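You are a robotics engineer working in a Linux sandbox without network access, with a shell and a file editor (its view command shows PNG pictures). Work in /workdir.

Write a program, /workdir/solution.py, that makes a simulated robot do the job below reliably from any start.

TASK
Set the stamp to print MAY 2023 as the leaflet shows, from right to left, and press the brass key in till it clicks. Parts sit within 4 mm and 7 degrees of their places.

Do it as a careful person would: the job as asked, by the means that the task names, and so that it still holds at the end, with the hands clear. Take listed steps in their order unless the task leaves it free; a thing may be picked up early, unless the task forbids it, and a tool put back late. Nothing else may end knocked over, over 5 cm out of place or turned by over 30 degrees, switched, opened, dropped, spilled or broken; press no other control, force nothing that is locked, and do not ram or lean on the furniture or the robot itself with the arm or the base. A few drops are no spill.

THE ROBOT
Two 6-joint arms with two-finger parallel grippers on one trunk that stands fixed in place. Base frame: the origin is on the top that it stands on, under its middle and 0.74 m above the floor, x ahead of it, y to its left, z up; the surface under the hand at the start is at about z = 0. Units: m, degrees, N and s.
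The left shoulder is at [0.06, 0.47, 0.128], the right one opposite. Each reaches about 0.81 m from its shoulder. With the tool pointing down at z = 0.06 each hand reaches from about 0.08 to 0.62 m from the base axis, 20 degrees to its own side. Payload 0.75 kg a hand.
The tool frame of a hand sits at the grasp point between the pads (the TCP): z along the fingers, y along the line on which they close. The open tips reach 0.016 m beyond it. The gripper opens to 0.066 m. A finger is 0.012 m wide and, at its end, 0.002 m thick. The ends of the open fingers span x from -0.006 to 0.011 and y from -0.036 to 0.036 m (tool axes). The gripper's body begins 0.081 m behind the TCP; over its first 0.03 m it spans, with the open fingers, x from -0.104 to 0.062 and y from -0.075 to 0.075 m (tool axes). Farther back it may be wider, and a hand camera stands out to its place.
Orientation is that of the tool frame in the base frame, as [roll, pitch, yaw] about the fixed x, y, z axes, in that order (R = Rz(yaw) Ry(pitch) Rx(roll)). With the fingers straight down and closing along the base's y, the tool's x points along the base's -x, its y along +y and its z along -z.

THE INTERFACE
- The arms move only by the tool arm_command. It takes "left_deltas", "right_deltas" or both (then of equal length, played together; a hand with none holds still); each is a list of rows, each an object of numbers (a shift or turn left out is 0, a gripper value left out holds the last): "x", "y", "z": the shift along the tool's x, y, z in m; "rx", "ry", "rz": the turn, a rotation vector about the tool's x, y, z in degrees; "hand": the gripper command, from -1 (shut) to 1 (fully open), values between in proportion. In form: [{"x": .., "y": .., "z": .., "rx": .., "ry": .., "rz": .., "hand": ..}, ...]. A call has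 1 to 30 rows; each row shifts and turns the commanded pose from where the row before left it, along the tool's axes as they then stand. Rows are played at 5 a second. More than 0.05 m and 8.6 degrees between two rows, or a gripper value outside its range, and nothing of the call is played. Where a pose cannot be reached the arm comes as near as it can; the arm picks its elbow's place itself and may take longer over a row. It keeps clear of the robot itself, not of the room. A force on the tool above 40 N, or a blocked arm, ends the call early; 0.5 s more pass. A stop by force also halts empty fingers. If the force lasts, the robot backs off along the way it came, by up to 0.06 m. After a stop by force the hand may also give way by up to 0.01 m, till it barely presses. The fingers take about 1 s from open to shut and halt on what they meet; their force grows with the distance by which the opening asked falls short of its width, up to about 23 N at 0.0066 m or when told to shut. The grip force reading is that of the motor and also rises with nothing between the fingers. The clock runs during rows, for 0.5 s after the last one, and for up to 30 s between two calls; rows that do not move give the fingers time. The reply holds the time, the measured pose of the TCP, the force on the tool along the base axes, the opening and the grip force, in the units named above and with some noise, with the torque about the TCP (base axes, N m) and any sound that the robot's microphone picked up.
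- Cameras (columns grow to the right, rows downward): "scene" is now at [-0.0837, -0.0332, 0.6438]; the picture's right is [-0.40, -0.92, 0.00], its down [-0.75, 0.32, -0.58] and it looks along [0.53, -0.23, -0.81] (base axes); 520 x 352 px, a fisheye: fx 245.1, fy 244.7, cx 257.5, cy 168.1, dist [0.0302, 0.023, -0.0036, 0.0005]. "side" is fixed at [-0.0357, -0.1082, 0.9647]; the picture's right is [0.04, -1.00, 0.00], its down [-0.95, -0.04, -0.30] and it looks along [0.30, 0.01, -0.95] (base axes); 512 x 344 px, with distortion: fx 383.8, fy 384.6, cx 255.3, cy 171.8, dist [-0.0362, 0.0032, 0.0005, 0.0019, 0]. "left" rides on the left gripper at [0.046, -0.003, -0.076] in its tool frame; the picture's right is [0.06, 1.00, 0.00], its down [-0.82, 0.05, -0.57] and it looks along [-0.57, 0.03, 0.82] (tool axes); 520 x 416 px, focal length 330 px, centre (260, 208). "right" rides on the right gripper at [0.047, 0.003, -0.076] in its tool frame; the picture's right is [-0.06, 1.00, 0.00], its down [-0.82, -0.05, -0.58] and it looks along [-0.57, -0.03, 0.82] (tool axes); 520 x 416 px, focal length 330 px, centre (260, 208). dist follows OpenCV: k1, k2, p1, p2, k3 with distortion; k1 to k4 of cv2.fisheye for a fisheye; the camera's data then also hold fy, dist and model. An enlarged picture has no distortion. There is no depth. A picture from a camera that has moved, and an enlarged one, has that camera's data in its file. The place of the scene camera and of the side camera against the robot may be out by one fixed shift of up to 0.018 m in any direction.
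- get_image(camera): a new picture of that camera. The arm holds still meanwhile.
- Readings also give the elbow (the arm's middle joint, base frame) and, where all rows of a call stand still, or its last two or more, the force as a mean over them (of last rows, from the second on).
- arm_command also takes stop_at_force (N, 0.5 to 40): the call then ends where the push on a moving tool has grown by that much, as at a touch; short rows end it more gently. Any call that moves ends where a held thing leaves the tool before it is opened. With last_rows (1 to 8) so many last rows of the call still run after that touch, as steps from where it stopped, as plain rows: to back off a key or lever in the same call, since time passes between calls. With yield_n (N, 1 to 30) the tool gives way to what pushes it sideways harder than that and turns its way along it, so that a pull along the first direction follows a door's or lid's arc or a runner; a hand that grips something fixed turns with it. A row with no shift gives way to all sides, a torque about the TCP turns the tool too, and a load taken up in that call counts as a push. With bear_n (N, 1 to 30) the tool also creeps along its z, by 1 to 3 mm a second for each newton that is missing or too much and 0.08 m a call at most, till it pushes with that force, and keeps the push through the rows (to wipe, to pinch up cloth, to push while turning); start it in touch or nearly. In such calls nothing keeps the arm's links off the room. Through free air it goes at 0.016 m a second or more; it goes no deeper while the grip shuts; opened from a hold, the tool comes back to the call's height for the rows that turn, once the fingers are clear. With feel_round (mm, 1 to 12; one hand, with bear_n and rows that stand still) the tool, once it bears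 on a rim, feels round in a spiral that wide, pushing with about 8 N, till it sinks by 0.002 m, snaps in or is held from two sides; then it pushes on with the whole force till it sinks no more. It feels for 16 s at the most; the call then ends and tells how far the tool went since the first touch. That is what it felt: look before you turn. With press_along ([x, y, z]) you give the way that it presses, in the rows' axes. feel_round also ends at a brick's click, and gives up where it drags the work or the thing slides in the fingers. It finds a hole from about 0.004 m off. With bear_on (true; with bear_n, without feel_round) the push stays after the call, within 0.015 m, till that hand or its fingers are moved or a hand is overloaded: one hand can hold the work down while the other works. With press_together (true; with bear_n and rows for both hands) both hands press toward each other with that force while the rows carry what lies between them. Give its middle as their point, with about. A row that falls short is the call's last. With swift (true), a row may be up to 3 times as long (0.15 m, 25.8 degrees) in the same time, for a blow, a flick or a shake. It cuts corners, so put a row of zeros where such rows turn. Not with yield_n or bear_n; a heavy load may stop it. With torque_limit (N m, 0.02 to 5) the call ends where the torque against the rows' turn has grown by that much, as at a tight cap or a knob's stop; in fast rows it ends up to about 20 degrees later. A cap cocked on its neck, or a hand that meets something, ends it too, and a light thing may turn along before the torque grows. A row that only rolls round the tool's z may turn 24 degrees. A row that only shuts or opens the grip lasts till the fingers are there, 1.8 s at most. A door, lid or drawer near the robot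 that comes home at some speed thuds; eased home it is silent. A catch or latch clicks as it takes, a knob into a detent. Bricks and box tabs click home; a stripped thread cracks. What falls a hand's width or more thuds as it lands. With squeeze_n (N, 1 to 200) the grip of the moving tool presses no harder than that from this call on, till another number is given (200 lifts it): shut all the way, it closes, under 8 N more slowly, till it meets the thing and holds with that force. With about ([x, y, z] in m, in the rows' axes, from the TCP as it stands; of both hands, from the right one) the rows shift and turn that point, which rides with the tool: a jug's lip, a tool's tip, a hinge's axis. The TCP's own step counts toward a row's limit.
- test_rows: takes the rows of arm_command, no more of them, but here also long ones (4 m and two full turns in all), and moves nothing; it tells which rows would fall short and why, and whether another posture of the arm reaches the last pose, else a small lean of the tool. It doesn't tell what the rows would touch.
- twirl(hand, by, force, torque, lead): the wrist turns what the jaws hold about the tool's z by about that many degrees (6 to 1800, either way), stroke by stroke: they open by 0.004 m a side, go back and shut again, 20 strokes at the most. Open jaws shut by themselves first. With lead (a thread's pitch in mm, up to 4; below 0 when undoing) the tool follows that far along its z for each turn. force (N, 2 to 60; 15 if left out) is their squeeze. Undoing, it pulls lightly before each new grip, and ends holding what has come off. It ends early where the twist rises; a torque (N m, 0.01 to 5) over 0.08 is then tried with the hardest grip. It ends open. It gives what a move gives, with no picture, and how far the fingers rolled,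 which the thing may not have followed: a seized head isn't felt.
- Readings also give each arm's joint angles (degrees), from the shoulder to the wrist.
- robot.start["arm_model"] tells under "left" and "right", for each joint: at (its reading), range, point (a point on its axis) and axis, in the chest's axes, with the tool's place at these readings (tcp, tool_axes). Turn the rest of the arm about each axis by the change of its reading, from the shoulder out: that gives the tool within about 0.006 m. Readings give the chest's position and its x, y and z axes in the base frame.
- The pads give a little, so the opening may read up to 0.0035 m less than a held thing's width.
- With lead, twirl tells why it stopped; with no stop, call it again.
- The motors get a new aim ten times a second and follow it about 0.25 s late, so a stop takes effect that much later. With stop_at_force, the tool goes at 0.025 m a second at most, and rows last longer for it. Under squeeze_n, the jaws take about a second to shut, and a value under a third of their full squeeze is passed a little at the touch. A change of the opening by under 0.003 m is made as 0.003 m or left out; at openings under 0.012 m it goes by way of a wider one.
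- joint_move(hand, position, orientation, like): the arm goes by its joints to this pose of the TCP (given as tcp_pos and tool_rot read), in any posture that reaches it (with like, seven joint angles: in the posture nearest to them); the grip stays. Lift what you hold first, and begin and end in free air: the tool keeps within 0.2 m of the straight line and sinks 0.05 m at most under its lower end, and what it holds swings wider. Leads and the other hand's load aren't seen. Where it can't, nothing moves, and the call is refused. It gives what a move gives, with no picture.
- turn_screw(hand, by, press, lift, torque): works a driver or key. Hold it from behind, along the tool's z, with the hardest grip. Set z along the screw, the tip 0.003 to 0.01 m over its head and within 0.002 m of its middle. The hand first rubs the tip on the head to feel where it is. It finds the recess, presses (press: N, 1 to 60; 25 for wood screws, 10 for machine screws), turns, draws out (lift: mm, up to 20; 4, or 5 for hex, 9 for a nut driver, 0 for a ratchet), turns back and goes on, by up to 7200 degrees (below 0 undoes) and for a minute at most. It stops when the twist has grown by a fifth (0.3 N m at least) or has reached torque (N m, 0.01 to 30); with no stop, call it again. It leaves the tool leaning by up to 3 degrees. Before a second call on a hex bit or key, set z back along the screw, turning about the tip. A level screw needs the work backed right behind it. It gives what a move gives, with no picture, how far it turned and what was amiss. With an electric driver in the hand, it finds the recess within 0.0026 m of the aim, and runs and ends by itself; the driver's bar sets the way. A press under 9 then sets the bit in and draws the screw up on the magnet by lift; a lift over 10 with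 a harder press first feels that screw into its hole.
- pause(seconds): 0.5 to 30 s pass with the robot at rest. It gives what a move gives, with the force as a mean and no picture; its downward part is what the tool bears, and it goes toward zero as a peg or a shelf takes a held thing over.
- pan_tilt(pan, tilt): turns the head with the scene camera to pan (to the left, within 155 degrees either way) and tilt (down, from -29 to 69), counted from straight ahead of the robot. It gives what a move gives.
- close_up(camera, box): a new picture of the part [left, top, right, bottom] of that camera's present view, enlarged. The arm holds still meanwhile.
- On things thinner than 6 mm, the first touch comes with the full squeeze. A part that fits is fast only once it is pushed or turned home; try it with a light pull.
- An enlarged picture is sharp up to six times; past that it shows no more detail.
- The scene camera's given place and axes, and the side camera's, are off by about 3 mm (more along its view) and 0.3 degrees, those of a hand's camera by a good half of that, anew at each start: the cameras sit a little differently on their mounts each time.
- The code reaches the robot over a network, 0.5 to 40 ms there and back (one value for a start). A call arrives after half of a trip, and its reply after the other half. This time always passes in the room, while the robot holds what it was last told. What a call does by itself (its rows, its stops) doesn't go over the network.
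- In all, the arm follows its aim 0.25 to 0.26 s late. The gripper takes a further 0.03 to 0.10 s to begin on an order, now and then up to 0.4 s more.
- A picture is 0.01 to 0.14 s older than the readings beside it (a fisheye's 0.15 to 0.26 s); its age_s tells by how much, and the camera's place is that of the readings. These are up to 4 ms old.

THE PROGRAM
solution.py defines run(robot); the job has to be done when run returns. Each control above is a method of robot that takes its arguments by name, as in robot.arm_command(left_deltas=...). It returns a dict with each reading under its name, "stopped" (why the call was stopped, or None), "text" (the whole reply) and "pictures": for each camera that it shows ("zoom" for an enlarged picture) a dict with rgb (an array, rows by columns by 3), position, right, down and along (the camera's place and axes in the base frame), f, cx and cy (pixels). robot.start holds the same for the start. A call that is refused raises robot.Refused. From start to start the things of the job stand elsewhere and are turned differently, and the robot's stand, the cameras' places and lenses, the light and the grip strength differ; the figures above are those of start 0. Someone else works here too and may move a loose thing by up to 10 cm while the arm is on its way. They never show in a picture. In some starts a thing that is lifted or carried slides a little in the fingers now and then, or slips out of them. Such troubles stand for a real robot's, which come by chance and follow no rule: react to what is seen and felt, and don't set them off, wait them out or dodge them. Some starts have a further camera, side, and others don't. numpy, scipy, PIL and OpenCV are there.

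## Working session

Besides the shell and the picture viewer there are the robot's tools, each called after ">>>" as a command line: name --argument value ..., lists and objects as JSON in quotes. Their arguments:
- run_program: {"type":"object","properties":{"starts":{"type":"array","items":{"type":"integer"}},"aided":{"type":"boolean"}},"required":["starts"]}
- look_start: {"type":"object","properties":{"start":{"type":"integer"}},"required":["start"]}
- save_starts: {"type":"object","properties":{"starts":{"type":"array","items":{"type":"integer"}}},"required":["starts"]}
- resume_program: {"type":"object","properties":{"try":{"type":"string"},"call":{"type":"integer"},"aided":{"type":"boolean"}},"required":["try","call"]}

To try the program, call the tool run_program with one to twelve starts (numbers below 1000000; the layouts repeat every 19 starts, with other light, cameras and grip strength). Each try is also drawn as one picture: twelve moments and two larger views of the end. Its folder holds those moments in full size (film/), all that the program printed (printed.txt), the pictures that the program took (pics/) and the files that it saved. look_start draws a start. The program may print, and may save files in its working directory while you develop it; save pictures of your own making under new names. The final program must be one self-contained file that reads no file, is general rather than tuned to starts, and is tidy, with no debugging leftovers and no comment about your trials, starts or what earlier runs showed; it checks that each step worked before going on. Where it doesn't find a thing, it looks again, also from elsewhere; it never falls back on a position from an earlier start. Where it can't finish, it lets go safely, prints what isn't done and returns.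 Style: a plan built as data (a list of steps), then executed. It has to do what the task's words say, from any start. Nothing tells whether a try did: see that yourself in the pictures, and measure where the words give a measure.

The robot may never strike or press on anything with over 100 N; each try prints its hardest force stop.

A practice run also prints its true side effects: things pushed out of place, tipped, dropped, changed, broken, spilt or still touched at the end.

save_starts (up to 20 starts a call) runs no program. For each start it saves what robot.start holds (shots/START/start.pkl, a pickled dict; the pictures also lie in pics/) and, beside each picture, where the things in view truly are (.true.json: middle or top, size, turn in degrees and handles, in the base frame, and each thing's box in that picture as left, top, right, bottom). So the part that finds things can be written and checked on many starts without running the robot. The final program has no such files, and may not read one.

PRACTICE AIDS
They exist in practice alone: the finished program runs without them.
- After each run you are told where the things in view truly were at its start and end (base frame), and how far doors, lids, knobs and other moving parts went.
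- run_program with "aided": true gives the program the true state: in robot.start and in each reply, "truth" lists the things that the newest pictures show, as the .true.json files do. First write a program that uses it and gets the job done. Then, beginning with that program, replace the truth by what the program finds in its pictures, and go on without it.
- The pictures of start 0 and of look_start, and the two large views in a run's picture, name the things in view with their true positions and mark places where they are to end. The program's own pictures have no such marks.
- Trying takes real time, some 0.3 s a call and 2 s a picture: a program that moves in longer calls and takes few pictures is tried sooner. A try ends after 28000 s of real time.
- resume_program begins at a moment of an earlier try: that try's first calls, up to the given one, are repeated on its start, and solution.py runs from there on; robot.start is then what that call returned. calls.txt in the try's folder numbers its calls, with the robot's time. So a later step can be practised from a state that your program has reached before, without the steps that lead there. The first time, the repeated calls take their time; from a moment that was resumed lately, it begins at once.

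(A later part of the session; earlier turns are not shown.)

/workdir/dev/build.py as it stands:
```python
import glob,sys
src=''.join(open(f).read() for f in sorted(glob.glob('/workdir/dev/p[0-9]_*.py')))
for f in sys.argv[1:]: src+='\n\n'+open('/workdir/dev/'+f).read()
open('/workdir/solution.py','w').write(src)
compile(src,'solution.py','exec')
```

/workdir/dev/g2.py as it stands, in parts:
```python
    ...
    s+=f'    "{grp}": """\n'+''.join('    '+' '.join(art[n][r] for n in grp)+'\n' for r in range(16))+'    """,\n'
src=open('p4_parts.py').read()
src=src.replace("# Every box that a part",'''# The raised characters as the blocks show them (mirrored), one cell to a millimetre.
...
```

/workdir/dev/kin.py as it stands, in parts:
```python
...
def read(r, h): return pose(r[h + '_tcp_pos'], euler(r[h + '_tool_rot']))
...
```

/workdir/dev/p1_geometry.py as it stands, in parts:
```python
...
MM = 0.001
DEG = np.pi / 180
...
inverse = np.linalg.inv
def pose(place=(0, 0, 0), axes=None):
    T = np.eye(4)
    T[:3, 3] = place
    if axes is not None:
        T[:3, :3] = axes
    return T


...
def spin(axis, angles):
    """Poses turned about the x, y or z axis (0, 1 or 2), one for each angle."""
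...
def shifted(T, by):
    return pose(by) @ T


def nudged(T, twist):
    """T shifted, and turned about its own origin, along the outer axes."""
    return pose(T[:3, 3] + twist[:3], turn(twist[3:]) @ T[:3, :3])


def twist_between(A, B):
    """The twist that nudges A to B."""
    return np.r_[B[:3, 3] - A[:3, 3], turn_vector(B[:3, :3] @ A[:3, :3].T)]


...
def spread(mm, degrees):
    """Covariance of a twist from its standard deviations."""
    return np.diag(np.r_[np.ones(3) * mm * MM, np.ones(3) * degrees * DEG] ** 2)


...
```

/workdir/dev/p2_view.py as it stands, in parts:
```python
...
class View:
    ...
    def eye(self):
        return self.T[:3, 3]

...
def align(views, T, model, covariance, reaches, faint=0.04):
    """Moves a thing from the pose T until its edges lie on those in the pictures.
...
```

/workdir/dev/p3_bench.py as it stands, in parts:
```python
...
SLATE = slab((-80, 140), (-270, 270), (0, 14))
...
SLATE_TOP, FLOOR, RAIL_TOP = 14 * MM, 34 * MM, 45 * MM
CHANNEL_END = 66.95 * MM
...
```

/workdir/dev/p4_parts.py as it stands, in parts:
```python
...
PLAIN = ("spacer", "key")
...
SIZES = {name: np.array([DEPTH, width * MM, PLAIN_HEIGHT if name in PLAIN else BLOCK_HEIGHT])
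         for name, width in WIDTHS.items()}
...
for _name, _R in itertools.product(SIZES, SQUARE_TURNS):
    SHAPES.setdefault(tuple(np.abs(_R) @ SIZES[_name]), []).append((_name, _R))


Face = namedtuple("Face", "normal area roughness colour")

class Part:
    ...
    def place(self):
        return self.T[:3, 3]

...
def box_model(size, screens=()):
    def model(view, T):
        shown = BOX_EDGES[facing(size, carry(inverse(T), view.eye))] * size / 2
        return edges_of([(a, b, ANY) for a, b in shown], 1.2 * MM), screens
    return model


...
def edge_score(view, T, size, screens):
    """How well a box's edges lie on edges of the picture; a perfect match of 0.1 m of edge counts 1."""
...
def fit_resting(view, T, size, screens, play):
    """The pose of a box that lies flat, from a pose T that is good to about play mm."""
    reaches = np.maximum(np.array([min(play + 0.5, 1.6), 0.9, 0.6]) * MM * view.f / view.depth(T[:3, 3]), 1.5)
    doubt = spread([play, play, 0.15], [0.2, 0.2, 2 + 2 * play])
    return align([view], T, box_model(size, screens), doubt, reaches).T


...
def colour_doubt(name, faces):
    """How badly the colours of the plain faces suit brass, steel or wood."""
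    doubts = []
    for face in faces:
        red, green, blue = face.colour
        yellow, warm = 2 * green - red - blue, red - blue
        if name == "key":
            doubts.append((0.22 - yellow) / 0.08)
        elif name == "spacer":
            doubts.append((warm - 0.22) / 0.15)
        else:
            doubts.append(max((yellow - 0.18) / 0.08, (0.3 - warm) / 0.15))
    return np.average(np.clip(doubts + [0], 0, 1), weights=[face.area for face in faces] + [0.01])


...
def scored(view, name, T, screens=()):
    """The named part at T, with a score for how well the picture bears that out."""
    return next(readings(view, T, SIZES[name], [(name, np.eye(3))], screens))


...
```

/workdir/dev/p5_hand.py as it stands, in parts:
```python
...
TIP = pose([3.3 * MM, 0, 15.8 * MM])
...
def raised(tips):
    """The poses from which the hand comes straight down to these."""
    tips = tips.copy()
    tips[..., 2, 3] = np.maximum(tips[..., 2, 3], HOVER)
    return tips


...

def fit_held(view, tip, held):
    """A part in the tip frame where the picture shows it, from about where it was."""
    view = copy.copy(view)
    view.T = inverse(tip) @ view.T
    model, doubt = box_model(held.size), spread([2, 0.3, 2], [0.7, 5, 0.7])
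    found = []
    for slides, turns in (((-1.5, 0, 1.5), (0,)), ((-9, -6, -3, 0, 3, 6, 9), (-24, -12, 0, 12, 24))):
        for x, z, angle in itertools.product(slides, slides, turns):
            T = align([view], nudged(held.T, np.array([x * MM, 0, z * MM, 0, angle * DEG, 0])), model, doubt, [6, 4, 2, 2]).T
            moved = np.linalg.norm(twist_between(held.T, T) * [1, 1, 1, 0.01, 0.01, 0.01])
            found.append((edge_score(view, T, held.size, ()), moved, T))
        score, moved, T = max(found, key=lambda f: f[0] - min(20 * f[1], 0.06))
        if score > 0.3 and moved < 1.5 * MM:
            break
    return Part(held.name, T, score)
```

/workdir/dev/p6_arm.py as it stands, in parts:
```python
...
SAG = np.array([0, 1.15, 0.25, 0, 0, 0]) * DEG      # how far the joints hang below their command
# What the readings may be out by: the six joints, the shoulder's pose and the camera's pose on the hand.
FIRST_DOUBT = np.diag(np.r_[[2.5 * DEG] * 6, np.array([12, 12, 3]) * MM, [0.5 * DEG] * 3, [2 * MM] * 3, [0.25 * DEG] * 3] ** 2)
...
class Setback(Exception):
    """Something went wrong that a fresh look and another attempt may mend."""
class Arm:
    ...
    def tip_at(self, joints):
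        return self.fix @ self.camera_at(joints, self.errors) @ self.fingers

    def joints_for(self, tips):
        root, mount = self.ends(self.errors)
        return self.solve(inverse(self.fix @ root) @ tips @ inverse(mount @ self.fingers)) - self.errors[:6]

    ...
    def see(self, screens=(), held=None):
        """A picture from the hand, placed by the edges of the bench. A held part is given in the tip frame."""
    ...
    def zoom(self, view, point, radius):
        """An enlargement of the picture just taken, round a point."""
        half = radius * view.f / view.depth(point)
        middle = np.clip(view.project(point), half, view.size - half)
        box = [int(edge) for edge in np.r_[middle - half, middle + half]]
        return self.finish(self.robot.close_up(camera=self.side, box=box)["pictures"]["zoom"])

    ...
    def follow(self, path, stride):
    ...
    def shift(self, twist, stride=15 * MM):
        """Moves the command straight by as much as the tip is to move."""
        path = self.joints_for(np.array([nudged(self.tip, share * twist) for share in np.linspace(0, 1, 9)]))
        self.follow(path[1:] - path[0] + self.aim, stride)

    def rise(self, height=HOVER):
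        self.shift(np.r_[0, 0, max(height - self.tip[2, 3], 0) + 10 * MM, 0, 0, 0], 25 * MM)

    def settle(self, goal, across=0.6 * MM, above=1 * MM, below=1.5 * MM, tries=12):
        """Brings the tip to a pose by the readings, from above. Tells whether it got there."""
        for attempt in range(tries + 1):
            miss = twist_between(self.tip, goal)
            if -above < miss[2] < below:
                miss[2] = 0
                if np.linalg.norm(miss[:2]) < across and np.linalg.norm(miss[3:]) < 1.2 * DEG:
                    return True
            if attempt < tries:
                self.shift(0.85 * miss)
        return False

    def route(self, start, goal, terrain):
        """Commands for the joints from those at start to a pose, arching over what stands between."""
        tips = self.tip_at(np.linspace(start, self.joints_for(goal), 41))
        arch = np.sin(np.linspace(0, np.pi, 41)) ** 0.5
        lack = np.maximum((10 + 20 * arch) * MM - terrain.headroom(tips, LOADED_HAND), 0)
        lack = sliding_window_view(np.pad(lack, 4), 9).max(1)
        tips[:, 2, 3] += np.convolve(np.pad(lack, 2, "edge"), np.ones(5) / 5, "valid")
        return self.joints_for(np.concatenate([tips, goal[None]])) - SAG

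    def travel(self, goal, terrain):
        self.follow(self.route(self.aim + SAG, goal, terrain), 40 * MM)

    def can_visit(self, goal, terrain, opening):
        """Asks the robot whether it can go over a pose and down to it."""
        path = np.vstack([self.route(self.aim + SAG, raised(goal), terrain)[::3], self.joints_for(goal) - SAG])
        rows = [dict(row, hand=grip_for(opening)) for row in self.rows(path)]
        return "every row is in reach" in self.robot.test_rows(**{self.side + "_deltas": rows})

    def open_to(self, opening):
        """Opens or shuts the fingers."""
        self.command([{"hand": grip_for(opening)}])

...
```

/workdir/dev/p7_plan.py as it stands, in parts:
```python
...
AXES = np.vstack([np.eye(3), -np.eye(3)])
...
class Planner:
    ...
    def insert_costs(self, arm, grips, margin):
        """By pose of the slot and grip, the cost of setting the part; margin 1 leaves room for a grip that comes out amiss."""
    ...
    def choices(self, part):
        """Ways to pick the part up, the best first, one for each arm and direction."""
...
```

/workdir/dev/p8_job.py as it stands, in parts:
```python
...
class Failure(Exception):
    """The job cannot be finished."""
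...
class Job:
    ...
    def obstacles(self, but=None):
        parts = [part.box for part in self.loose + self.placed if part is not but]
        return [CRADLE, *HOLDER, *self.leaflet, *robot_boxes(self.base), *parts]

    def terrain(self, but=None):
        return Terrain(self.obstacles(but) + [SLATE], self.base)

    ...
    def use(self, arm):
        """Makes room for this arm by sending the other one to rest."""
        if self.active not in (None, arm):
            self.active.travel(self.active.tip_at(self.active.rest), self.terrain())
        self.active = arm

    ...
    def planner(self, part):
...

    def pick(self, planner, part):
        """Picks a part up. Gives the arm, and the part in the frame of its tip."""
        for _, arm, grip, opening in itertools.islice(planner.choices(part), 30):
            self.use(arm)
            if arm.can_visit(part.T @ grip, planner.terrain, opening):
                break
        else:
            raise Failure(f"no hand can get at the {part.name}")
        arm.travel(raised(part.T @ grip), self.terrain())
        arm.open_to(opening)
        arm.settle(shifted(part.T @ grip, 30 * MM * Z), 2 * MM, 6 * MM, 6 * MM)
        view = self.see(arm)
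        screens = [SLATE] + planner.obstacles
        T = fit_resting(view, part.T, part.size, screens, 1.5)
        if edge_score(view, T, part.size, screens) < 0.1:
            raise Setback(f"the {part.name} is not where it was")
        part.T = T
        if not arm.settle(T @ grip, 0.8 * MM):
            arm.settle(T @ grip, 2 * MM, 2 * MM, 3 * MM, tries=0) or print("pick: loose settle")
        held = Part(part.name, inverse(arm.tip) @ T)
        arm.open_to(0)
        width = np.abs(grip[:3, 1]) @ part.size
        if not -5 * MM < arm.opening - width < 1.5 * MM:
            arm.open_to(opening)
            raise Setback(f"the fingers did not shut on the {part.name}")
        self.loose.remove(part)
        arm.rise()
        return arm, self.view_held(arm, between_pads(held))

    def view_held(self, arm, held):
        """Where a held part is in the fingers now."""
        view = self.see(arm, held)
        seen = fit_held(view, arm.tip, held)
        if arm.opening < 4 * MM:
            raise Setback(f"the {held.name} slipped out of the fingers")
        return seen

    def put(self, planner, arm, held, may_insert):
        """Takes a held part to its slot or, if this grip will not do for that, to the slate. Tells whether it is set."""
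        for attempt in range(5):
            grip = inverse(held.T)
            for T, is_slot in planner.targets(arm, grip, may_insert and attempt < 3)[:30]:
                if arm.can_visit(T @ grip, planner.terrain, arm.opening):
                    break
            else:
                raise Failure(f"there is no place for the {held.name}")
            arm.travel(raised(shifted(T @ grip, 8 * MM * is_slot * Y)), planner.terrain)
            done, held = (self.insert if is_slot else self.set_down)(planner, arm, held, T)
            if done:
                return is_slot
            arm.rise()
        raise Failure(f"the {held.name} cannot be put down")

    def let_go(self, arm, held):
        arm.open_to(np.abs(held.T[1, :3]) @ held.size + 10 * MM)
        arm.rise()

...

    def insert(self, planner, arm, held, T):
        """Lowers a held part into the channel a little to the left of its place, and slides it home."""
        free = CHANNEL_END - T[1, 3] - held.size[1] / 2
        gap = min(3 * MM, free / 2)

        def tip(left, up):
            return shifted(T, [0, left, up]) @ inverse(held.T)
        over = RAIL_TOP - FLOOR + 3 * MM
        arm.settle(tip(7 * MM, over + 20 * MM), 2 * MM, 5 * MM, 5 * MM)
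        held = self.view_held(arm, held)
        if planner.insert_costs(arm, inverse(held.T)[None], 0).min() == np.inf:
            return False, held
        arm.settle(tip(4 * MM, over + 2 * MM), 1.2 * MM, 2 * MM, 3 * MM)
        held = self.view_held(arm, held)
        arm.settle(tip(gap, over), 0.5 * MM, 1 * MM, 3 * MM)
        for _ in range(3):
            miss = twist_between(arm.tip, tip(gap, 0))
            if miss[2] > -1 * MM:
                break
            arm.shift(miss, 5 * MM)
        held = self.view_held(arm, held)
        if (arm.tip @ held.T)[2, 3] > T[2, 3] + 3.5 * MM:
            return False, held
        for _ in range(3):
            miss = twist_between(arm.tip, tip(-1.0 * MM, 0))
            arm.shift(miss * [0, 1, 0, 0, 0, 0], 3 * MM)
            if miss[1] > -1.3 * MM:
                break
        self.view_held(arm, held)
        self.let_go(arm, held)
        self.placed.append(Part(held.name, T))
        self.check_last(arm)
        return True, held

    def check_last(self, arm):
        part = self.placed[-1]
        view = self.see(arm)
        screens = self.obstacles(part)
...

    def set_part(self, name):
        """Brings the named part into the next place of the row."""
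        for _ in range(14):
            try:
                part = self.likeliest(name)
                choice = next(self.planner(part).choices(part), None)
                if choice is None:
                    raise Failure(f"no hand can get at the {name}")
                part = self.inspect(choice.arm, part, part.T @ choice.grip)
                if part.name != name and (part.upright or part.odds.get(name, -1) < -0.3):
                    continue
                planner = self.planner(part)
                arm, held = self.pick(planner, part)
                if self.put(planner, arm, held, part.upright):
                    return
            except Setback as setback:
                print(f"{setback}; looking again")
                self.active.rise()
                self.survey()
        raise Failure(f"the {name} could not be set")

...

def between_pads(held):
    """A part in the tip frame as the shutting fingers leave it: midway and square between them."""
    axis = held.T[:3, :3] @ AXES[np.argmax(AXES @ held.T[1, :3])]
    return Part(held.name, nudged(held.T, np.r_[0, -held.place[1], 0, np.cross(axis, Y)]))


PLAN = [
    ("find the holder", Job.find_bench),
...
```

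```bash
cd /workdir; ls pics | head -50; python3 - <<'E'
import cv2,numpy as np
r='/workdir/runs/019_start12/pics/'
ims=[cv2.resize(cv2.imread(r+f),(420,420) if 'zoom' in f else (525,420)) for f in ['469_zoom.png','504_zoom.png']]
b=[cv2.resize(cv2.imread(r+f)[y:y+210,155:365],(420,420),interpolation=cv2.INTER_CUBIC) for f,y in [('482_right.png',60),('494_right.png',60),('525_right.png',80),('537_right.png',0)]]
cv2.imwrite('/tmp/m.png',np.vstack([np.hstack(ims+b[:1]),np.hstack(b[1:])]))
E
```

```text
a.png
b.png
m_scene.png
m_side.png
```

View /tmp/m.png

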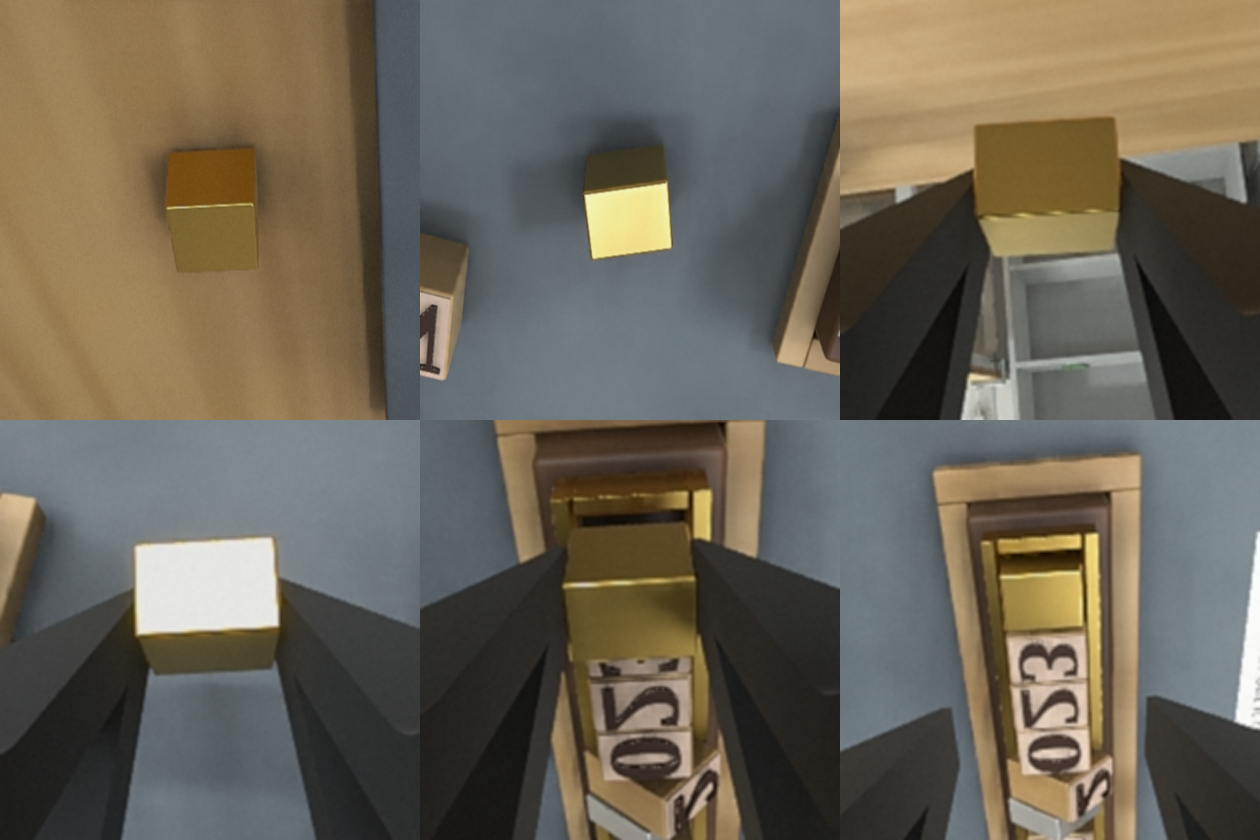

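```bash
cd /workdir/dev; cat > ed.py <<'E'
def sub(f,a,b):
    s=open(f).read(); assert s.count(a)==1,(f,a[:60],s.count(a)); open(f,'w').write(s.replace(a,b))
def swap(f,start,end,new):
    """replace from start marker up to (not including) end marker"""
    s=open(f).read(); assert s.count(start)==1,(f,start,s.count(start)); i=s.index(start); j=s.index(end,i+1) if end else len(s)
    open(f,'w').write(s[:i]+new+s[j:])
E
python3 - <<'E'
from ed import *
swap('p5_hand.py','def fit_held(',None,'''def fit_held(view, tip, held):
    """Where the picture shows a held part in the tip frame.

    One picture tells little of its distance, so it is taken to have slid straight down, if at all,
    unless another pose matches clearly better.
    """
    view = copy.copy(view)
    view.T = inverse(tip) @ view.T
    up = np.r_[tip[2, :3], 0, 0, 0]

    def refit(twist, doubt):
        T = align([view], nudged(held.T, twist), box_model(held.size), doubt, [6, 4, 2, 2]).T
        return scored(view, held.name, T)

    def merit(part):
        slide = twist_between(held.T, part.T)
        return part.score - 15 * np.linalg.norm((slide - 0.7 * (slide @ up) * up) * [1, 1, 1, 0, 0.005, 0])
    stayed = refit(np.zeros(6), spread([0.1, 0.3, 0.1], [0.5, 1, 0.5]) + np.outer(up, up) * MM ** 2)
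    if stayed.score > held.score - 0.05:
        return stayed
    slides = itertools.product(np.arange(-9, 10, 3) * MM, [0], np.arange(-9, 13, 3) * MM, [0], np.arange(-24, 25, 12) * DEG, [0])
    slid = max((refit(np.array(twist), spread([0.7, 0.3, 0.7], [0.5, 5, 0.5])) for twist in slides), key=merit)
    return slid if merit(slid) > merit(stayed) + 0.1 else stayed
''')
sub('p4_parts.py','''            doubts.append((0.22 - yellow) / 0.08)''','''            doubts.append((0.22 - yellow) / 0.08 * (face.colour.min() < GLARE))''')
sub('p4_parts.py','''Face = namedtuple(''','''GLARE = np.log(200)      # metal that is brighter than this shows no colour of its own
Face = namedtuple(''')
sub('p4_parts.py','''SHAPES.setdefault(tuple(np.abs(_R) @ SIZES[_name]), []).append((_name, _R))

''','''SHAPES.setdefault(tuple(np.abs(_R) @ SIZES[_name]), []).append((_name, _R))
''')
swap('p6_arm.py','    def settle(','    def route(','''    def settle(self, goal, across, above=1 * MM, below=1.5 * MM, tries=10):
        """Brings the tip to a pose by the readings, within across (in x and y) of it. Tells whether it got there."""
        for attempt in range(tries + 1):
            miss = twist_between(self.tip, goal)
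            off = np.r_[np.abs(miss[:2]) > across, not -above < miss[2] < below, [np.linalg.norm(miss[3:]) > 1 * DEG] * 3]
            if attempt == tries or not off.any():
                return not off.any()
            self.shift(miss * np.where(off, 0.85, [0.5, 0.5, 0, 0.5, 0.5, 0.5]))

    def bear(self, force, goal):
        """Adds to the downward push of the tip by flexing each joint as that force would, and steers it back over a goal."""
        slopes = (self.tip_at(self.joints + 1e-5 * np.eye(6))[:, 2, 3] - self.tip[2, 3]) / 1e-5
        back = self.joints_for(nudged(self.tip, twist_between(self.tip, goal) * [1, 1, 0, 1, 1, 1])) - self.joints
        self.follow([self.aim + back - slopes * force / STIFFNESS], 6 * MM)

''')
sub('p6_arm.py','''# What the readings may be''','''STIFFNESS = np.array([43, 200, 200, 10, 37, 10])      # N m a radian
# What the readings may be''')
swap('p8_job.py','    def pick(','    def put(','''    def pick(self, planner, part):
        """Picks a part up. Gives the arm, and the part in the frame of its tip."""
        for _, arm, grip, opening in itertools.islice(planner.choices(part), 30):
            self.use(arm)
            if arm.can_visit(part.T @ grip, planner.terrain, opening):
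                break
        else:
            raise Failure(f"no hand can get at the {part.name}")
        arm.travel(raised(part.T @ grip), self.terrain())
        arm.open_to(opening)
        arm.settle(shifted(part.T @ grip, 30 * MM * Z), 2 * MM, 6 * MM, 6 * MM)
        view = self.see(arm)
        screens = [SLATE] + planner.obstacles
        part.T = fit_resting(view, part.T, part.size, screens, 1.5)
        if edge_score(view, part.T, part.size, screens) < 0.1:
            raise Setback(f"the {part.name} is not where it was")
        arm.settle(part.T @ grip, 0.8 * MM)
        arm.open_to(0)
        width = np.abs(grip[:3, 1]) @ part.size
        if not -5 * MM < arm.opening - width < 1.5 * MM:
            arm.open_to(opening)
            raise Setback(f"the fingers did not shut on the {part.name}")
        self.loose.remove(part)
        view = self.see(arm, Part(part.name, inverse(arm.tip) @ part.T))
        T = arm.tip @ between_pads(inverse(arm.tip) @ part.T)
        T = fit_resting(view, pose(T[:3, 3], part.T[:3, :3]), part.size, screens, 1)
        held = Part(part.name, between_pads(inverse(arm.tip) @ T), scored(view, part.name, T, screens).score)
        arm.rise()
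        return arm, self.view_held(arm, held)

    def view_held(self, arm, held):
        """Where a held part is in the fingers now."""
        view = self.see(arm, held)
        if arm.opening < 4 * MM:
            raise Setback(f"the {held.name} slipped out of the fingers")
        return fit_held(view, arm.tip, held)

''')
sub('p8_job.py','@ held.size + 10 * MM)','@ held.size + 14 * MM)')
swap('p8_job.py','    def insert(','    def set_part(','''    def insert(self, planner, arm, held, T):
        """Lowers a held part into the channel a little to the left of its place, and slides it home."""
        gap = min(3 * MM, (CHANNEL_END - T[1, 3] - held.size[1] / 2) / 2)
        over = RAIL_TOP - FLOOR + 3 * MM

        def tip(left, up, ahead=0.0):
            return shifted(T, [ahead, left, up]) @ inverse(held.T)
        arm.settle(tip(7 * MM, over + 22 * MM), 2 * MM, 5 * MM, 5 * MM)
        held = self.view_held(arm, held)
        for ahead in (0, 0, 0.7 * MM, -0.7 * MM):
            if planner.insert_costs(arm, inverse(held.T)[None], 0).min() == np.inf:
                break
            arm.settle(tip(gap + 2 * MM, over + 3 * MM), 1.5 * MM, 3 * MM, 3 * MM)
            held = self.view_held(arm, held)
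            arm.settle(tip(gap, over, ahead), np.array([0.45 * MM, gap / 2]), 3 * MM, 2 * MM, tries=6)
            for most in (over + 4 * MM, 6 * MM, 5 * MM):
                miss = twist_between(arm.tip, tip(gap, -0.5 * MM, ahead))
                if miss[2] < -1.5 * MM:
                    arm.shift(np.maximum(miss, [-1, -1, -most, -1, -1, -1]), 5 * MM)
            held = self.view_held(arm, held)
            if (arm.tip @ held.T)[2, 3] < T[2, 3] + 3.5 * MM:
                for _ in range(3):
                    arm.shift(np.r_[0, min(twist_between(arm.tip, tip(-1.5 * MM, 0))[1], 0), 0, 0, 0, 0], 3 * MM)
                self.view_held(arm, held)
                self.let_go(arm, held)
                self.placed.append(Part(held.name, T))
                self.check_last(arm)
                return True, held
        return False, held

    def check_last(self, arm):
        part = self.placed[-1]
        view = arm.zoom(self.see(arm), part.place, 42 * MM)
        screens = self.obstacles(part)
        return scored(view, part.name, fit_resting(view, part.T, part.size, screens, 1.5), screens)

''')
swap('p8_job.py','def between_pads(','PLAN = [','''def between_pads(T):
    """The pose of a part in the tip frame as the shutting fingers leave it: midway and square between them."""
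    axis = T[:3, :3] @ AXES[np.argmax(AXES @ T[1, :3])]
    return nudged(T, np.r_[0, -T[1, 3], 0, np.cross(axis, Y)])


''')
E
cat > dbg.py <<'E'
import pickle,time,traceback
np.set_printoptions(precision=1,suppress=True,linewidth=200)
U6=np.array([1000]*3+[57.3]*3);LOG=[];MOVES=[];STATE={'n':0,'t':0,'truth':None,'holder':None};OUT=open('dbg.txt','w')
_print=print
def say(*a): _print(f"[{STATE['t']:.0f}s #{STATE['n']}]",*a,file=OUT,flush=True)
def print(*a): say('PRINT',*a);_print(*a)
NAMES={'letter m':'M','letter a':'A','letter y':'Y','figure two':'2','figure zero':'0','figure three':'3','letter j':'J','letter n':'N','letter u':'U','figure four':'4','blank spacer':'spacer','locking key':'key'}
def true_of(name,near):
    c=[(np.array(t['centre'])-STATE['holder'],t) for t in STATE['truth'] or [] if NAMES.get(t['name'].replace(' block',''))==name and STATE['holder'] is not None]
    if not c: return ''
    p,t=min(c,key=lambda x:np.linalg.norm(x[0]-near))
    return f"ERR {(near-p+[0,0,0 if name in PLAIN or t.get('tilt',0)>45 else .0006])*1e3} tilt {t.get('tilt')}"
class Spy:
    def __init__(s,r): s._r=r
    def __getattr__(s,k):
        f=getattr(s._r,k)
        if k in('start','Refused'): return f
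        def g(**kw):
            r=f(**kw);STATE['n']+=1;STATE['t']=r.get('t',STATE['t'])
            if r.get('truth'):
                STATE['truth']=r['truth']
                for t in r['truth']:
                    if t['name']=='type holder': STATE['holder']=np.array(t['centre'])*[1,1,0]
                    if 'four' in t['name'] and STATE['holder'] is None: STATE['holder']=np.array(t['centre'])*[1,1,0]-[.03,.235,0]
            if r.get('stopped'): say('STOPPED',r['stopped'])
            for key in r:
                if 'sound' in key or 'hear' in key: say('SOUND',key,r[key])
            return r
        return g
def wrap(owner,name,after):
    f=getattr(owner,name) if owner else globals()[name]
    def g(*a,**k):
        n=STATE['n'];r=f(*a,**k);after(r,n,*a,**k);return r
    g.__name__=name
    if owner: setattr(owner,name,g)
    else: globals()[name]=g
def _see(v,n,arm,screens=(),held=None):
    LOG.append(dict(n=STATE['n'],side=arm.side,T=v.T,tip=arm.tip,opening=arm.opening,held=held and (held.name,held.T),score=held and held.score,tint=arm.tint,screens=[(b.T,b.half) for b in screens],truth=STATE['truth'],holder=STATE['holder']))
def _zoom(v,n,arm,view,point,r): LOG[-1].setdefault('zooms',[]).append((v.T,v.f,v.centre,point))
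def _loc(f,n,view,cov,screens):
    d=twist_between(view.T,inverse(f.T)@view.T)*U6
    if 0<f.support<.6 or abs(d[:3]).max()>2: say('  locate',round(f.support,2),d)
def _settle(ok,n,arm,goal,*a,**k):
    if STATE['n']-n>5 or not ok: say('  settle',ok,STATE['n']-n,twist_between(arm.tip,goal)*U6)
def _ins(p,n,job,arm,part,near): say('inspect',arm.side,part.name,'->',p.name,round(p.score,2),'up',p.T[2,:3],p.place*1e3,'moved',(p.place-part.place)*1e3,{k:round(float(v),2) for k,v in p.odds.items() if -.4<v<0},true_of(p.name,p.place))
def _held(p,n,view,tip,held):
    w=tip@p.T;LOG[-1]['fit']=p.T
    say('  held',p.name,f'{held.score:.2f}>{p.score:.2f}','slid',(twist_between(held.T,p.T)*U6)[[0,1,2,4]],'at',w[:3,3]*1e3,'lean',round(np.arctan2(tip[2,0],-tip[2,2])/DEG),true_of(p.name,w[:3,3]))
def _open(r,n,arm,o):
    if o==0: say('  shut',arm.side,arm.opening,arm.reply[arm.side+'_grasp_force'])
def _follow(r,n,arm,*a): MOVES.append(dict(n=STATE['n'],t=STATE['t'],side=arm.side,aim=arm.aim,joints=arm.joints,tip=arm.tip,cmd=arm.tip_at(arm.aim+SAG),force=arm.force))
wrap(Arm,'see',_see);wrap(Arm,'zoom',_zoom);wrap(None,'locate_bench',_loc);wrap(Arm,'settle',_settle);wrap(Job,'inspect',_ins);wrap(None,'fit_held',_held);wrap(Arm,'open_to',_open);wrap(Arm,'follow',_follow)
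wrap(Arm,'can_visit',lambda ok,n,arm,goal,*a:ok or say('  cannot visit',arm.joints_for(goal)/DEG))
wrap(Job,'check_last',lambda p,n,job,arm:say('CHECK',p.name,round(p.score,2),twist_between(job.slot_at(p.name),p.T)*U6 if hasattr(job,'slot_at') else twist_between(job.placed[-1].T,p.T)*U6,true_of(p.name,p.place)))
wrap(Job,'survey',lambda r,n,job,*a:say('survey',' '.join(f'{p.name}{"" if p.upright else "~"}({p.place[0]*1e3:.0f},{p.place[1]*1e3:.0f}|{p.score:.2f})' for p in job.loose)))
wrap(Job,'calibrate',lambda r,n,job,side:say('calibrated',side,job.active.errors[:6]/DEG,job.active.errors[6:12]*U6,twist_between(inverse(job.active.mounts[0])@TIP,job.active.fingers)*U6))
PLAN=[(t,getattr(Job,f.__name__),*a) for t,f,*a in PLAN]
_run=run
def run(robot):
    t=time.time()
    try: _run(Spy(robot))
    finally:
        pickle.dump(LOG,open('log.pkl','wb'));pickle.dump(MOVES,open('moves.pkl','wb'));print('sim',round(STATE['t']),'calls',STATE['n'],'real',round(time.time()-t),'cpu',round(time.process_time()))
E
cat > x1.py <<'E'
def _slot(self,name): return Part(name,pose([0,58.05*MM,FLOOR+10.5*MM]))
Job.slot_for=_slot
def _press(self):
    arm=self.active;key=self.placed[-1]
    top=key.place+[0,0.5*MM,10.5*MM]
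    goal=pose(top)@spin(2,-np.pi/2)@spin(1,np.pi)
    arm.open_to(0)
    arm.settle(shifted(goal,12*MM*Z),1*MM,4*MM,4*MM)
    self.see(arm)
    arm.settle(shifted(goal,3*MM*Z),.7*MM,2*MM,2*MM)
    arm.shift(np.r_[0,0,-4*MM,0,0,0],4*MM)
    for k in range(14):
        arm.bear(2.5,goal)
        say('press',(k+1)*2.5,twist_between(goal,arm.tip)*U6,'F',arm.force,(arm.aim-arm.joints)/DEG)
        if 'click' in arm.reply['text'].lower(): say(arm.reply['text'],list(arm.reply));break
        if k%3==2: self.see(arm)
    self.see(arm)
    arm.follow([arm.joints-SAG],6*MM)
    say('relaxed',twist_between(goal,arm.tip)*U6,'F',arm.force)
    arm.rise();self.check_last(arm)
Job.press_key=_press
PLAN=PLAN[:4]+[("key",Job.set_part,'key'),("press",Job.press_key),("away",Job.finish)]
E
python3 build.py x1.py dbg.py; sed -i 's/^Job.press_key=_press/_press.__name__="press_key";Job.press_key=_press/' x1.py; python3 build.py x1.py dbg.py
```

```text
(no output)
```

>>> run_program --starts '[2,12]' --aided true

```text
start 2: the program ran to its end; ended at 178 s after 155 calls; force stops 1, the hardest at 40 N; side effects: none; picture: runs/020_start2/film.png
truly, at the start (base frame, m): letter m block middle [0.365, -0.089, 0.027], turned -43.0 degrees; letter a block middle [0.19, 0.231, 0.009], turned -80.0 degrees; letter y block middle [0.398, -0.051, 0.027], turned -171.0 degrees; blank spacer middle [0.266, 0.262, 0.005], turned 177.0 degrees; figure two block middle [0.189, -0.126, 0.013], turned 41.0 degrees; figure zero block middle [0.433, 0.027, 0.027], turned 161.0 degrees; figure two block middle [0.254, -0.117, 0.027], turned -75.0 degrees; figure three block middle [0.222, -0.188, 0.027], turned 67.0 degrees; locking key middle [0.308, -0.126, 0.021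], turned -61.0 degrees; letter j block middle [0.39, -0.205, 0.027], turned -89.0 degrees; letter n block middle [0.33, -0.205, 0.027], turned -91.0 degrees; type holder middle [0.3, -0.025, 0.03], turned -90.0 degrees; typesetting slate middle [0.33, -0.025, 0.011], turned -90.0 degrees; letter u block middle [0.27, 0.21, 0.027], turned -88.0 degrees; figure four block middle [0.33, 0.21, 0.027], turned -92.0 degrees; stamp leaflet middle [0.598, 0.011, 0.133], turned -91.0 degrees
truly, at the end (base frame, m): letter m block middle [0.365, -0.089, 0.027], turned -43.0 degrees; letter a block middle [0.19, 0.231, 0.009], turned -80.0 degrees; letter y block middle [0.398, -0.051, 0.027], turned -171.0 degrees; blank spacer middle [0.266, 0.262, 0.005], turned 177.0 degrees; figure two block middle [0.189, -0.126, 0.013], turned 41.0 degrees; figure zero block middle [0.433, 0.027, 0.027], turned 161.0 degrees; figure two block middle [0.254, -0.117, 0.027], turned -75.0 degrees; figure three block middle [0.222, -0.188, 0.027], turned 67.0 degrees; locking key middle [0.3, 0.033, 0.045], turned -90.0 degrees; type holder middle [0.3, -0.025, 0.03], turned -90.0 degrees; typesetting slate middle [0.33, -0.025, 0.011], turned -90.0 degrees; figure four block middle [0.33, 0.21, 0.027], turned -92.0 degrees; letter u block middle [0.27, 0.21, 0.027], turned -88.0 degrees; letter n block middle [0.33, -0.205, 0.027], turned -91.0 degrees; letter j block middle [0.39, -0.205, 0.027], turned -89.0 degrees; stamp leaflet middle [0.598, 0.011, 0.133], turned -91.0 degrees
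Stopped: the right arm was stopped: stopped in row 3 (right hand): the force on the tool passed its limit at 40 N (the readings are from after the stop); the commanded pose is now the measured one. Not done: press, away.
sim 178 calls 155 real 273 cpu 24

start 12: the program ran to its end; ended at 310 s after 233 calls; force stops 1, the hardest at 42 N; side effects: none; picture: runs/020_start12/film.png
truly, at the start (base frame, m): letter m block middle [0.363, -0.073, 0.027], turned 50.0 degrees; letter a block middle [0.396, -0.024, 0.027], turned -48.0 degrees; letter y block middle [0.373, -0.156, 0.027], turned 102.0 degrees; blank spacer middle [0.321, -0.15, 0.025], turned -25.0 degrees; figure two block middle [0.377, -0.326, 0.013], turned 64.0 degrees; figure zero block middle [0.236, -0.321, 0.013], turned 42.0 degrees; figure two block middle [0.225, 0.199, 0.027], turned 141.0 degrees; figure three block middle [0.32, -0.322, 0.013], turned -67.0 degrees; locking key middle [0.18, -0.195, 0.007], turned -7.0 degrees; type holder middle [0.3, -0.025, 0.03], turned -90.0 degrees; typesetting slate middle [0.33, -0.025, 0.011], turned -90.0 degrees; letter j block middle [0.39, -0.205, 0.027], turned -89.0 degrees; letter n block middle [0.33, -0.205, 0.027], turned -91.0 degrees; letter u block middle [0.27, 0.21, 0.027], turned -88.0 degrees; figure four block middle [0.33, 0.21, 0.027], turned -92.0 degrees; stamp leaflet middle [0.589, -0.041, 0.133], turned -97.0 degrees
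truly, at the end (base frame, m): letter m block middle [0.363, -0.073, 0.027], turned 50.0 degrees; letter a block middle [0.396, -0.024, 0.027], turned -48.0 degrees; letter y block middle [0.373, -0.156, 0.027], turned 102.0 degrees; blank spacer middle [0.321, -0.15, 0.025], turned -25.0 degrees; figure two block middle [0.377, -0.326, 0.013], turned 64.0 degrees; figure zero block middle [0.236, -0.321, 0.013], turned 42.0 degrees; figure two block middle [0.225, 0.199, 0.027], turned 141.0 degrees; figure three block middle [0.32, -0.322, 0.013], turned -67.0 degrees; locking key middle [0.299, 0.033, 0.045], turned -90.0 degrees; type holder middle [0.3, -0.025, 0.03], turned -90.0 degrees; typesetting slate middle [0.33, -0.025, 0.011], turned -90.0 degrees; figure four block middle [0.33, 0.21, 0.027], turned -92.0 degrees; letter u block middle [0.27, 0.21, 0.027], turned -88.0 degrees; letter n block middle [0.33, -0.205, 0.027], turned -91.0 degrees; letter j block middle [0.39, -0.205, 0.027], turned -89.0 degrees; stamp leaflet middle [0.589, -0.041, 0.133], turned -97.0 degrees
Stopped: the left arm was stopped: stopped in row 2 (left hand): the force on the tool passed its limit at 42 N (the readings are from after the stop); the commanded pose is now the measured one. Not done: press, away.
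sim 310 calls 233 real 445 cpu 45
```

```bash
cd /workdir; cut -c1-200 runs/020_start2/dbg.txt; echo; cut -c1-200 runs/020_start12/dbg.txt
```

```text
[9s #16]   locate 0.96 [ 3.2  7.7 -2.8  3.  -0.2 -3.1]
[11s #19]   locate 0.86 [-3.9  1.7 -0.9 -0.4  0.6 -0.3]
[33s #32] calibrated left [-1.1 -0.   0.2  2.3  2.1 -0.3] [13.6  6.9 -1.6  0.4 -0.3 -0. ] [ 2.1 -0.6  2.9  0.3  0.1  0.1]
[40s #36]   locate 0.94 [-3.2  6.1 -8.2 -1.5 -4.3  4.7]
[64s #52] calibrated right [ 0.9 -0.2 -0.2 -3.4 -0.3 -3.3] [ 0.2  9.2 -1.1 -0.3  0.3  0. ] [-0.2 -1.6  1.1  0.3 -0.1 -0.1]
[68s #61] survey 4(30,236|0.83) U(-31,235|1.30) N(30,-180|1.05) 2(-47,-92|0.86) 2(-111,-100|0.83) A~(-110,256|0.65) J(90,-180|0.97) M(65,-64|1.10) key~(8,-101|0.62) 3(-79,-163|1.00) spacer~(-35,287|0.
[84s #65] inspect right key -> key 0.7 up [ 0. -1. -0.] [   8.5 -101.9   21. ] moved [ 0.4 -0.8 -0. ] {} ERR [ 0.5 -0.9 -0. ] tilt 90
[96s #75]   shut right 0.0189 27.5
[98s #78]   held key 0.47>0.48 slid [-0.1  0.1  0.2  0.3] at [   5.6 -104.4   92.5] lean 35 ERR [ 0.6 -0.4 -0.5] tilt 90
[106s #83]   held key 0.48>0.57 slid [ 0.  -0.2  0.  -0.7] at [ -50.  -229.1   46.2] lean -55 ERR [-1.  -1.1  0.2] tilt 179
[121s #92] inspect right key -> key 0.63 up [-0. -0.  1.] [ -48.9 -229.3   24.5] moved [ 1.1  0.7 -0. ] {} ERR [ 0.1 -0.3 -0.5] tilt 180
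[131s #101]   shut right 0.0189 28.0
[132s #104]   held key 0.38>0.39 slid [-0.   0.1 -0.2 -0.9] at [ -51.8 -233.4   95.5] lean -1 ERR [ 1.2 -0.4  0.5] tilt 178
[138s #110]   held key 0.39>0.42 slid [-0.  -0.  -0.1  0.3] at [-1.9 65.1 77.1] lean 0 ERR [0.1 1.1 0.1] tilt 179
[140s #113]   held key 0.42>0.45 slid [-0.  -0.  -0.1 -0.3] at [-0.4 61.8 59.6] lean 0 ERR [0.6 0.8 0.6] tilt 180
[143s #117]   held key 0.45>0.37 slid [-3.3 -0.1  5.8  0.9] at [ 0.4 55.7 39.9] lean 1 ERR [ 0.4 -2.3 -5.1] tilt 178
[147s #121]   held key 0.37>0.36 slid [0.  0.  0.1 0.4] at [ 0.1 55.6 39.9] lean 1 ERR [ 0.1 -2.4 -5.1] tilt 178
[150s #125] CHECK key 0.72 [-0.   0.8 -0.   0.1  0.   0.1] ERR [-0.   0.9 -0.5] tilt 180
[151s #126]   shut right 0.0 21.8
[159s #135]   settle True 9 [-0.3  0.1 -3.4 -0.2  0.1  0.1]
[164s #140] press 2.5 [ 0.   0.1 -1.3  0.1  0.  -0.1] F [1.2 1.5 7.9] [ 0.2  0.4 -0.5 -0.2  0.5  0. ]
[165s #141] press 5.0 [ 0.  -0.  -1.3 -0.  -0.2 -0. ] F [-5.6 -9.8  5.4] [ 0.1  0.9 -0.5  0.   0.7 -0.1]
[166s #142] press 7.5 [ 0.  -0.2 -1.4 -0.   0.1 -0. ] F [ 0.   1.  13.5] [ 0.1  1.3 -0.3 -0.   0.6 -0.1]
[167s #144] press 10.0 [ 0.1 -0.2 -1.4 -0.2  0.2 -0. ] F [-5.2 -9.2 12.8] [ 0.1  1.5  0.3 -0.1  0.3 -0.1]
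[168s #145] press 12.5 [ 0.1 -0.3 -1.5 -0.   0.2  0. ] F [ 2.9  7.1 21.9] [ 0.2  1.8  0.6 -0.3  0.2  0. ]
[169s #146] press 15.0 [ 0.1 -0.3 -1.5 -0.1 -0.1  0. ] F [ 1.7  4.2 23.3] [ 0.1  2.2  0.8 -0.1  0.1 -0. ]
[171s #148] press 17.5 [ 0.  -0.1 -1.6  0.1 -0.2  0. ] F [ 1.5  2.  27.7] [ 0.1  2.9  0.5 -0.   0.6 -0.1]
[172s #149] press 20.0 [-0.  -0.2 -1.6 -0.  -0.1  0. ] F [ 3.6  6.8 29.3] [ 0.   3.4  0.6  0.1  0.7 -0.1]
[173s #150] press 22.5 [-0.1 -0.2 -1.6 -0.  -0.1  0. ] F [ 6.6 12.5 34.1] [-0.   3.9  0.6  0.2  0.9 -0.2]
[174s #152] press 25.0 [-0.3 -0.2 -1.5  0.   0.3 -0. ] F [-0.3  0.3 31.3] [ 0.   4.3  0.7 -0.1  0.8 -0.1]
[176s #153] STOPPED stopped in row 3 (right hand): the force on the tool passed its limit at 40 N (the readings are from after the stop); the commanded pose is now the measured one
[178s #155] PRINT Stopped: the right arm was stopped: stopped in row 3 (right hand): the force on the tool passed its limit at 40 N (the readings are from after the stop); the commanded pose is now th
[178s #155] PRINT sim 178 calls 155 real 273 cpu 24

[9s #16]   locate 0.96 [-11.    1.7  -4.5   2.5   0.1  -0.4]
[18s #20]   locate 0.94 [-3.  -0.5 -1.7  0.2 -0.2  0.2]
[38s #33] calibrated left [-0.3  0.4  0.4  1.8  0.6 -1.3] [-8.9 -0.5  0.1  0.  -0.4 -0. ] [-0.6 -1.4  0.9  0.2  0.   0. ]
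[44s #37]   locate 0.96 [-11.    2.1   8.1   1.5   1.   -2.1]
[47s #40]   locate 0.9 [-3.8  3.7  0.  -0.  -0.1 -0.2]
[55s #44]   locate 0.94 [ 6.   1.9  2.3 -0.1  0.4  0.1]
[71s #54] calibrated right [-0.2  0.1 -0.6  1.6 -0.5  1.2] [-13.2  -0.4  -1.    0.4   0.3  -0. ] [-0.4  1.2  5.   0.2 -0.1 -0. ]
[75s #63] survey 4(30,235|0.83) U(-30,235|1.36) Y(73,-131|1.28) N(30,-181|1.07) 2(77,-302|0.62) 3(20,-297|0.90) 0(-65,-296|0.93) 2(-75,224|0.95) J(90,-180|0.96) key~(-120,-170|0.69) A(97,1|0.97) M(62,
[92s #67] inspect right key -> key 0.69 up [ 0. -1.  0.] [-121.1 -170.6    7. ] moved [-0.8 -0.2 -0. ] {} ERR [-1.1 -0.6 -0. ] tilt 90
[109s #80]   settle True 7 [ 0.5  0.6  1.   0.3 -0.4  0. ]
[110s #81]   shut right 0.019 27.6
[112s #84]   held key 0.36>0.45 slid [-0.2 -0.1 -0.2 -0. ] at [-122.8 -171.1  103.4] lean -45 ERR [-1.8 -0.1  0.4] tilt 89
[123s #90]   held key 0.45>0.38 slid [ 0.3 -0.  -0.2  0.1] at [ -57.  -198.9   46.5] lean 46 ERR [-0.   1.1 -0.5] tilt 180
[139s #99] inspect right key -> key 0.55 up [-1.  0. -0.] [ -61.1 -202.8   24. ] moved [-1.1 -2.8 -0.5] {} ERR [-1.1 -1.8 -1. ] tilt 180
[153s #110]   shut right 0.0129 27.0
[155s #113]   held key 0.23>0.36 slid [-3.1  0.   8.5  0. ] at [ -59.3 -204.3   96. ] lean 34 ERR [  1.7  -0.3 -10. ] tilt 179
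[164s #118]   held key 0.36>0.37 slid [ 0.9  0.1 -3.1 -2.5] at [ -59.3 -142.7   48.4] lean -55 ERR [-2.3  6.3 -0.6] tilt 90
[173s #124]   held key 0.37>0.29 slid [ 0.2 -0.   0.1  0. ] at [ 80.  119.7  42.3] lean -52 ERR [-3.   5.7 -0.7] tilt 93
[190s #133] inspect left key -> key 0.37 up [ 1. -0.  0.] [ 83.3 115.   24. ] moved [ 3.3 -5.  -0.5] {} ERR [ 0.3  1.  -0. ] tilt 90
[209s #145]   shut right 0.0129 27.8
[211s #148]   held key 0.21>0.18 slid [-0.   0.  -0.   0.1] at [ 81.  112.5  85.7] lean -49 ERR [-0.   1.5 -0.3] tilt 91
[220s #154]   held key 0.18>0.21 slid [ 0.1  0.3 -0.  -0.5] at [69.9 38.3 40.8] lean 39 ERR [-0.1  0.3 -1.2] tilt 179
[237s #164] inspect left key -> key 0.55 up [-0.  0. -1.] [70.6 38.9 24.5] moved [ 0.6 -1.1 -0. ] {} ERR [-0.4 -0.1 -0.5] tilt 180
[255s #177]   settle True 8 [-0.1 -0.4 -0.8  0.1 -0.  -0. ]
[256s #178]   shut left 0.019 27.9
[258s #181]   held key 0.12>0.15 slid [-0.1 -0.2 -0.6 -0.7] at [71.5 39.3 93.1] lean -5 ERR [0.5 0.3 1.1] tilt 179
[263s #185]   held key 0.15>0.39 slid [ 0.1 -0.   0.7 -0.2] at [-0.8 65.4 83.4] lean -4 ERR [ 0.2  0.4 -0.6] tilt 179
[267s #189]   held key 0.39>0.42 slid [0.  0.1 0.1 0.3] at [-0.6 59.9 61.1] lean -4 ERR [ 0.4 -0.1  0.1] tilt 180
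[273s #196]   held key 0.42>0.36 slid [-2.2  0.1  2.9 -4.3] at [-0.4 55.7 41.4] lean -4 ERR [ 0.6 -2.3 -2.6] tilt 180
[279s #200]   held key 0.36>0.32 slid [ 0.   0.  -0.   0.1] at [-0.3 55.6 41.4] lean -5 ERR [-0.3 -2.4 -2.6] tilt 180
[282s #204] CHECK key 0.42 [0.2 0.5 0.  0.  0.  0.5] ERR [ 1.2  0.5 -0.5] tilt 180
[284s #205]   shut left 0.0 22.2
[290s #212]   settle True 7 [ 0.8  0.2  1.2 -0.   0.1  0.1]
[296s #218] press 2.5 [ 0.6  0.2 -1.1 -0.1  0.1 -0. ] F [ 0.8 -0.7 11.7] [ 0.1  0.1  0.4  0.  -0.3 -0.1]
[297s #219] press 5.0 [ 0.6  0.1 -1.1 -0.  -0.  -0. ] F [ 3.1 -3.4 16.9] [ 0.   0.4  0.6 -0.  -0.3 -0.1]
[298s #220] press 7.5 [ 0.5  0.1 -1.2 -0.1 -0.2  0.2] F [ 4.  -5.1 17.1] [-0.   0.8  0.6 -0.1 -0.   0. ]
[300s #222] press 10.0 [ 0.7  0.5 -1.  -0.1 -0.2  0.2] F [-1.1  3.4 16.8] [ 0.   1.4  0.5 -0.3  0.3  0.3]
[301s #223] press 12.5 [ 0.6  0.6 -1.   0.  -0.1  0. ] F [ 1.1  2.1 18.1] [-0.1  1.8  0.6 -0.4  0.4  0.3]
[302s #224] press 15.0 [ 0.5  0.6 -1.1  0.   0.  -0. ] F [-0.8  4.8 19.1] [-0.2  2.2  0.7 -0.3  0.3  0.2]
[303s #226] press 17.5 [ 0.4  0.7 -1.2  0.   0.  -0. ] F [ 0.3  2.6 23. ] [-0.2  2.7  0.7 -0.4  0.5  0.2]
[304s #227] press 20.0 [ 0.4  0.7 -1.2  0.2  0.1  0. ] F [-0.2  4.3 25.8] [-0.3  2.9  1.  -0.3  0.2  0.1]
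[306s #228] press 22.5 [ 0.4  0.7 -1.3  0.2  0.1 -0.1] F [ 5.3 -4.5 34. ] [-0.4  3.2  1.4 -0.3 -0.1 -0.1]
[307s #230] press 25.0 [ 0.4  0.7 -1.3  0.2  0.1  0. ] F [ 4.9 -5.1 38.4] [-0.4  3.5  1.7 -0.4 -0.3 -0. ]
[308s #231] STOPPED stopped in row 2 (left hand): the force on the tool passed its limit at 42 N (the readings are from after the stop); the commanded pose is now the measured one
[310s #233] PRINT Stopped: the left arm was stopped: stopped in row 2 (left hand): the force on the tool passed its limit at 42 N (the readings are from after the stop); the commanded pose is now the 
[310s #233] PRINT sim 310 calls 233 real 445 cpu 45
```

```bash
cd /workdir; ls runs; for r in runs/00*; do echo $r $(ls $r/pics | grep -c png) $(ls $r/pics | grep zoom.png | head -12 | tr '\n' ' '); done; tail -25 runs/020_start2/calls.txt
```

```text
002_start0
003_start0
004_start0
005_start0
005_start21
006_start21
007_start21
008_start21
009_start14
009_start17
009_start2
010_start14
010_start17
010_start2
011_start14
012_start4
013_start0
013_start7
013_start9
014_start12
014_start37
015_start12
016_start12
017_start0
018_start4
019_start12
020_start12
020_start2
runs/002_start0 11 005_zoom.png 006_zoom.png 007_zoom.png 008_zoom.png 009_zoom.png 010_zoom.png
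runs/003_start0 22 006_zoom.png 012_zoom.png 018_zoom.png 023_zoom.png 029_zoom.png 035_zoom.png 040_zoom.png 046_zoom.png 051_zoom.png
runs/004_start0 13 005_zoom.png 006_zoom.png 008_zoom.png 009_zoom.png 013_zoom.png 015_zoom.png 017_zoom.png 019_zoom.png
runs/005_start0 4
runs/005_start21 4
runs/006_start21 4
runs/007_start21 4
runs/008_start21 4
runs/009_start14 5
runs/009_start17 5
runs/009_start2 5
131 155.7 s arm_command
132 156.5 s arm_command
133 157.6 s arm_command
134 158.7 s arm_command
135 159.4 s arm_command
136 159.4 s get_image
137 160.6 s arm_command
138 161.3 s arm_command
139 162.4 s arm_command
140 163.6 s arm_command
141 164.7 s arm_command
142 165.8 s arm_command
143 165.8 s get_image
144 167.0 s arm_command
145 168.1 s arm_command
146 169.2 s arm_command
147 169.2 s get_image
148 170.6 s arm_command
149 171.8 s arm_command
150 172.9 s arm_command
151 172.9 s get_image
152 174.1 s arm_command
153 175.6 s arm_command
154 176.9 s arm_command
155 177.6 s joint_move
```

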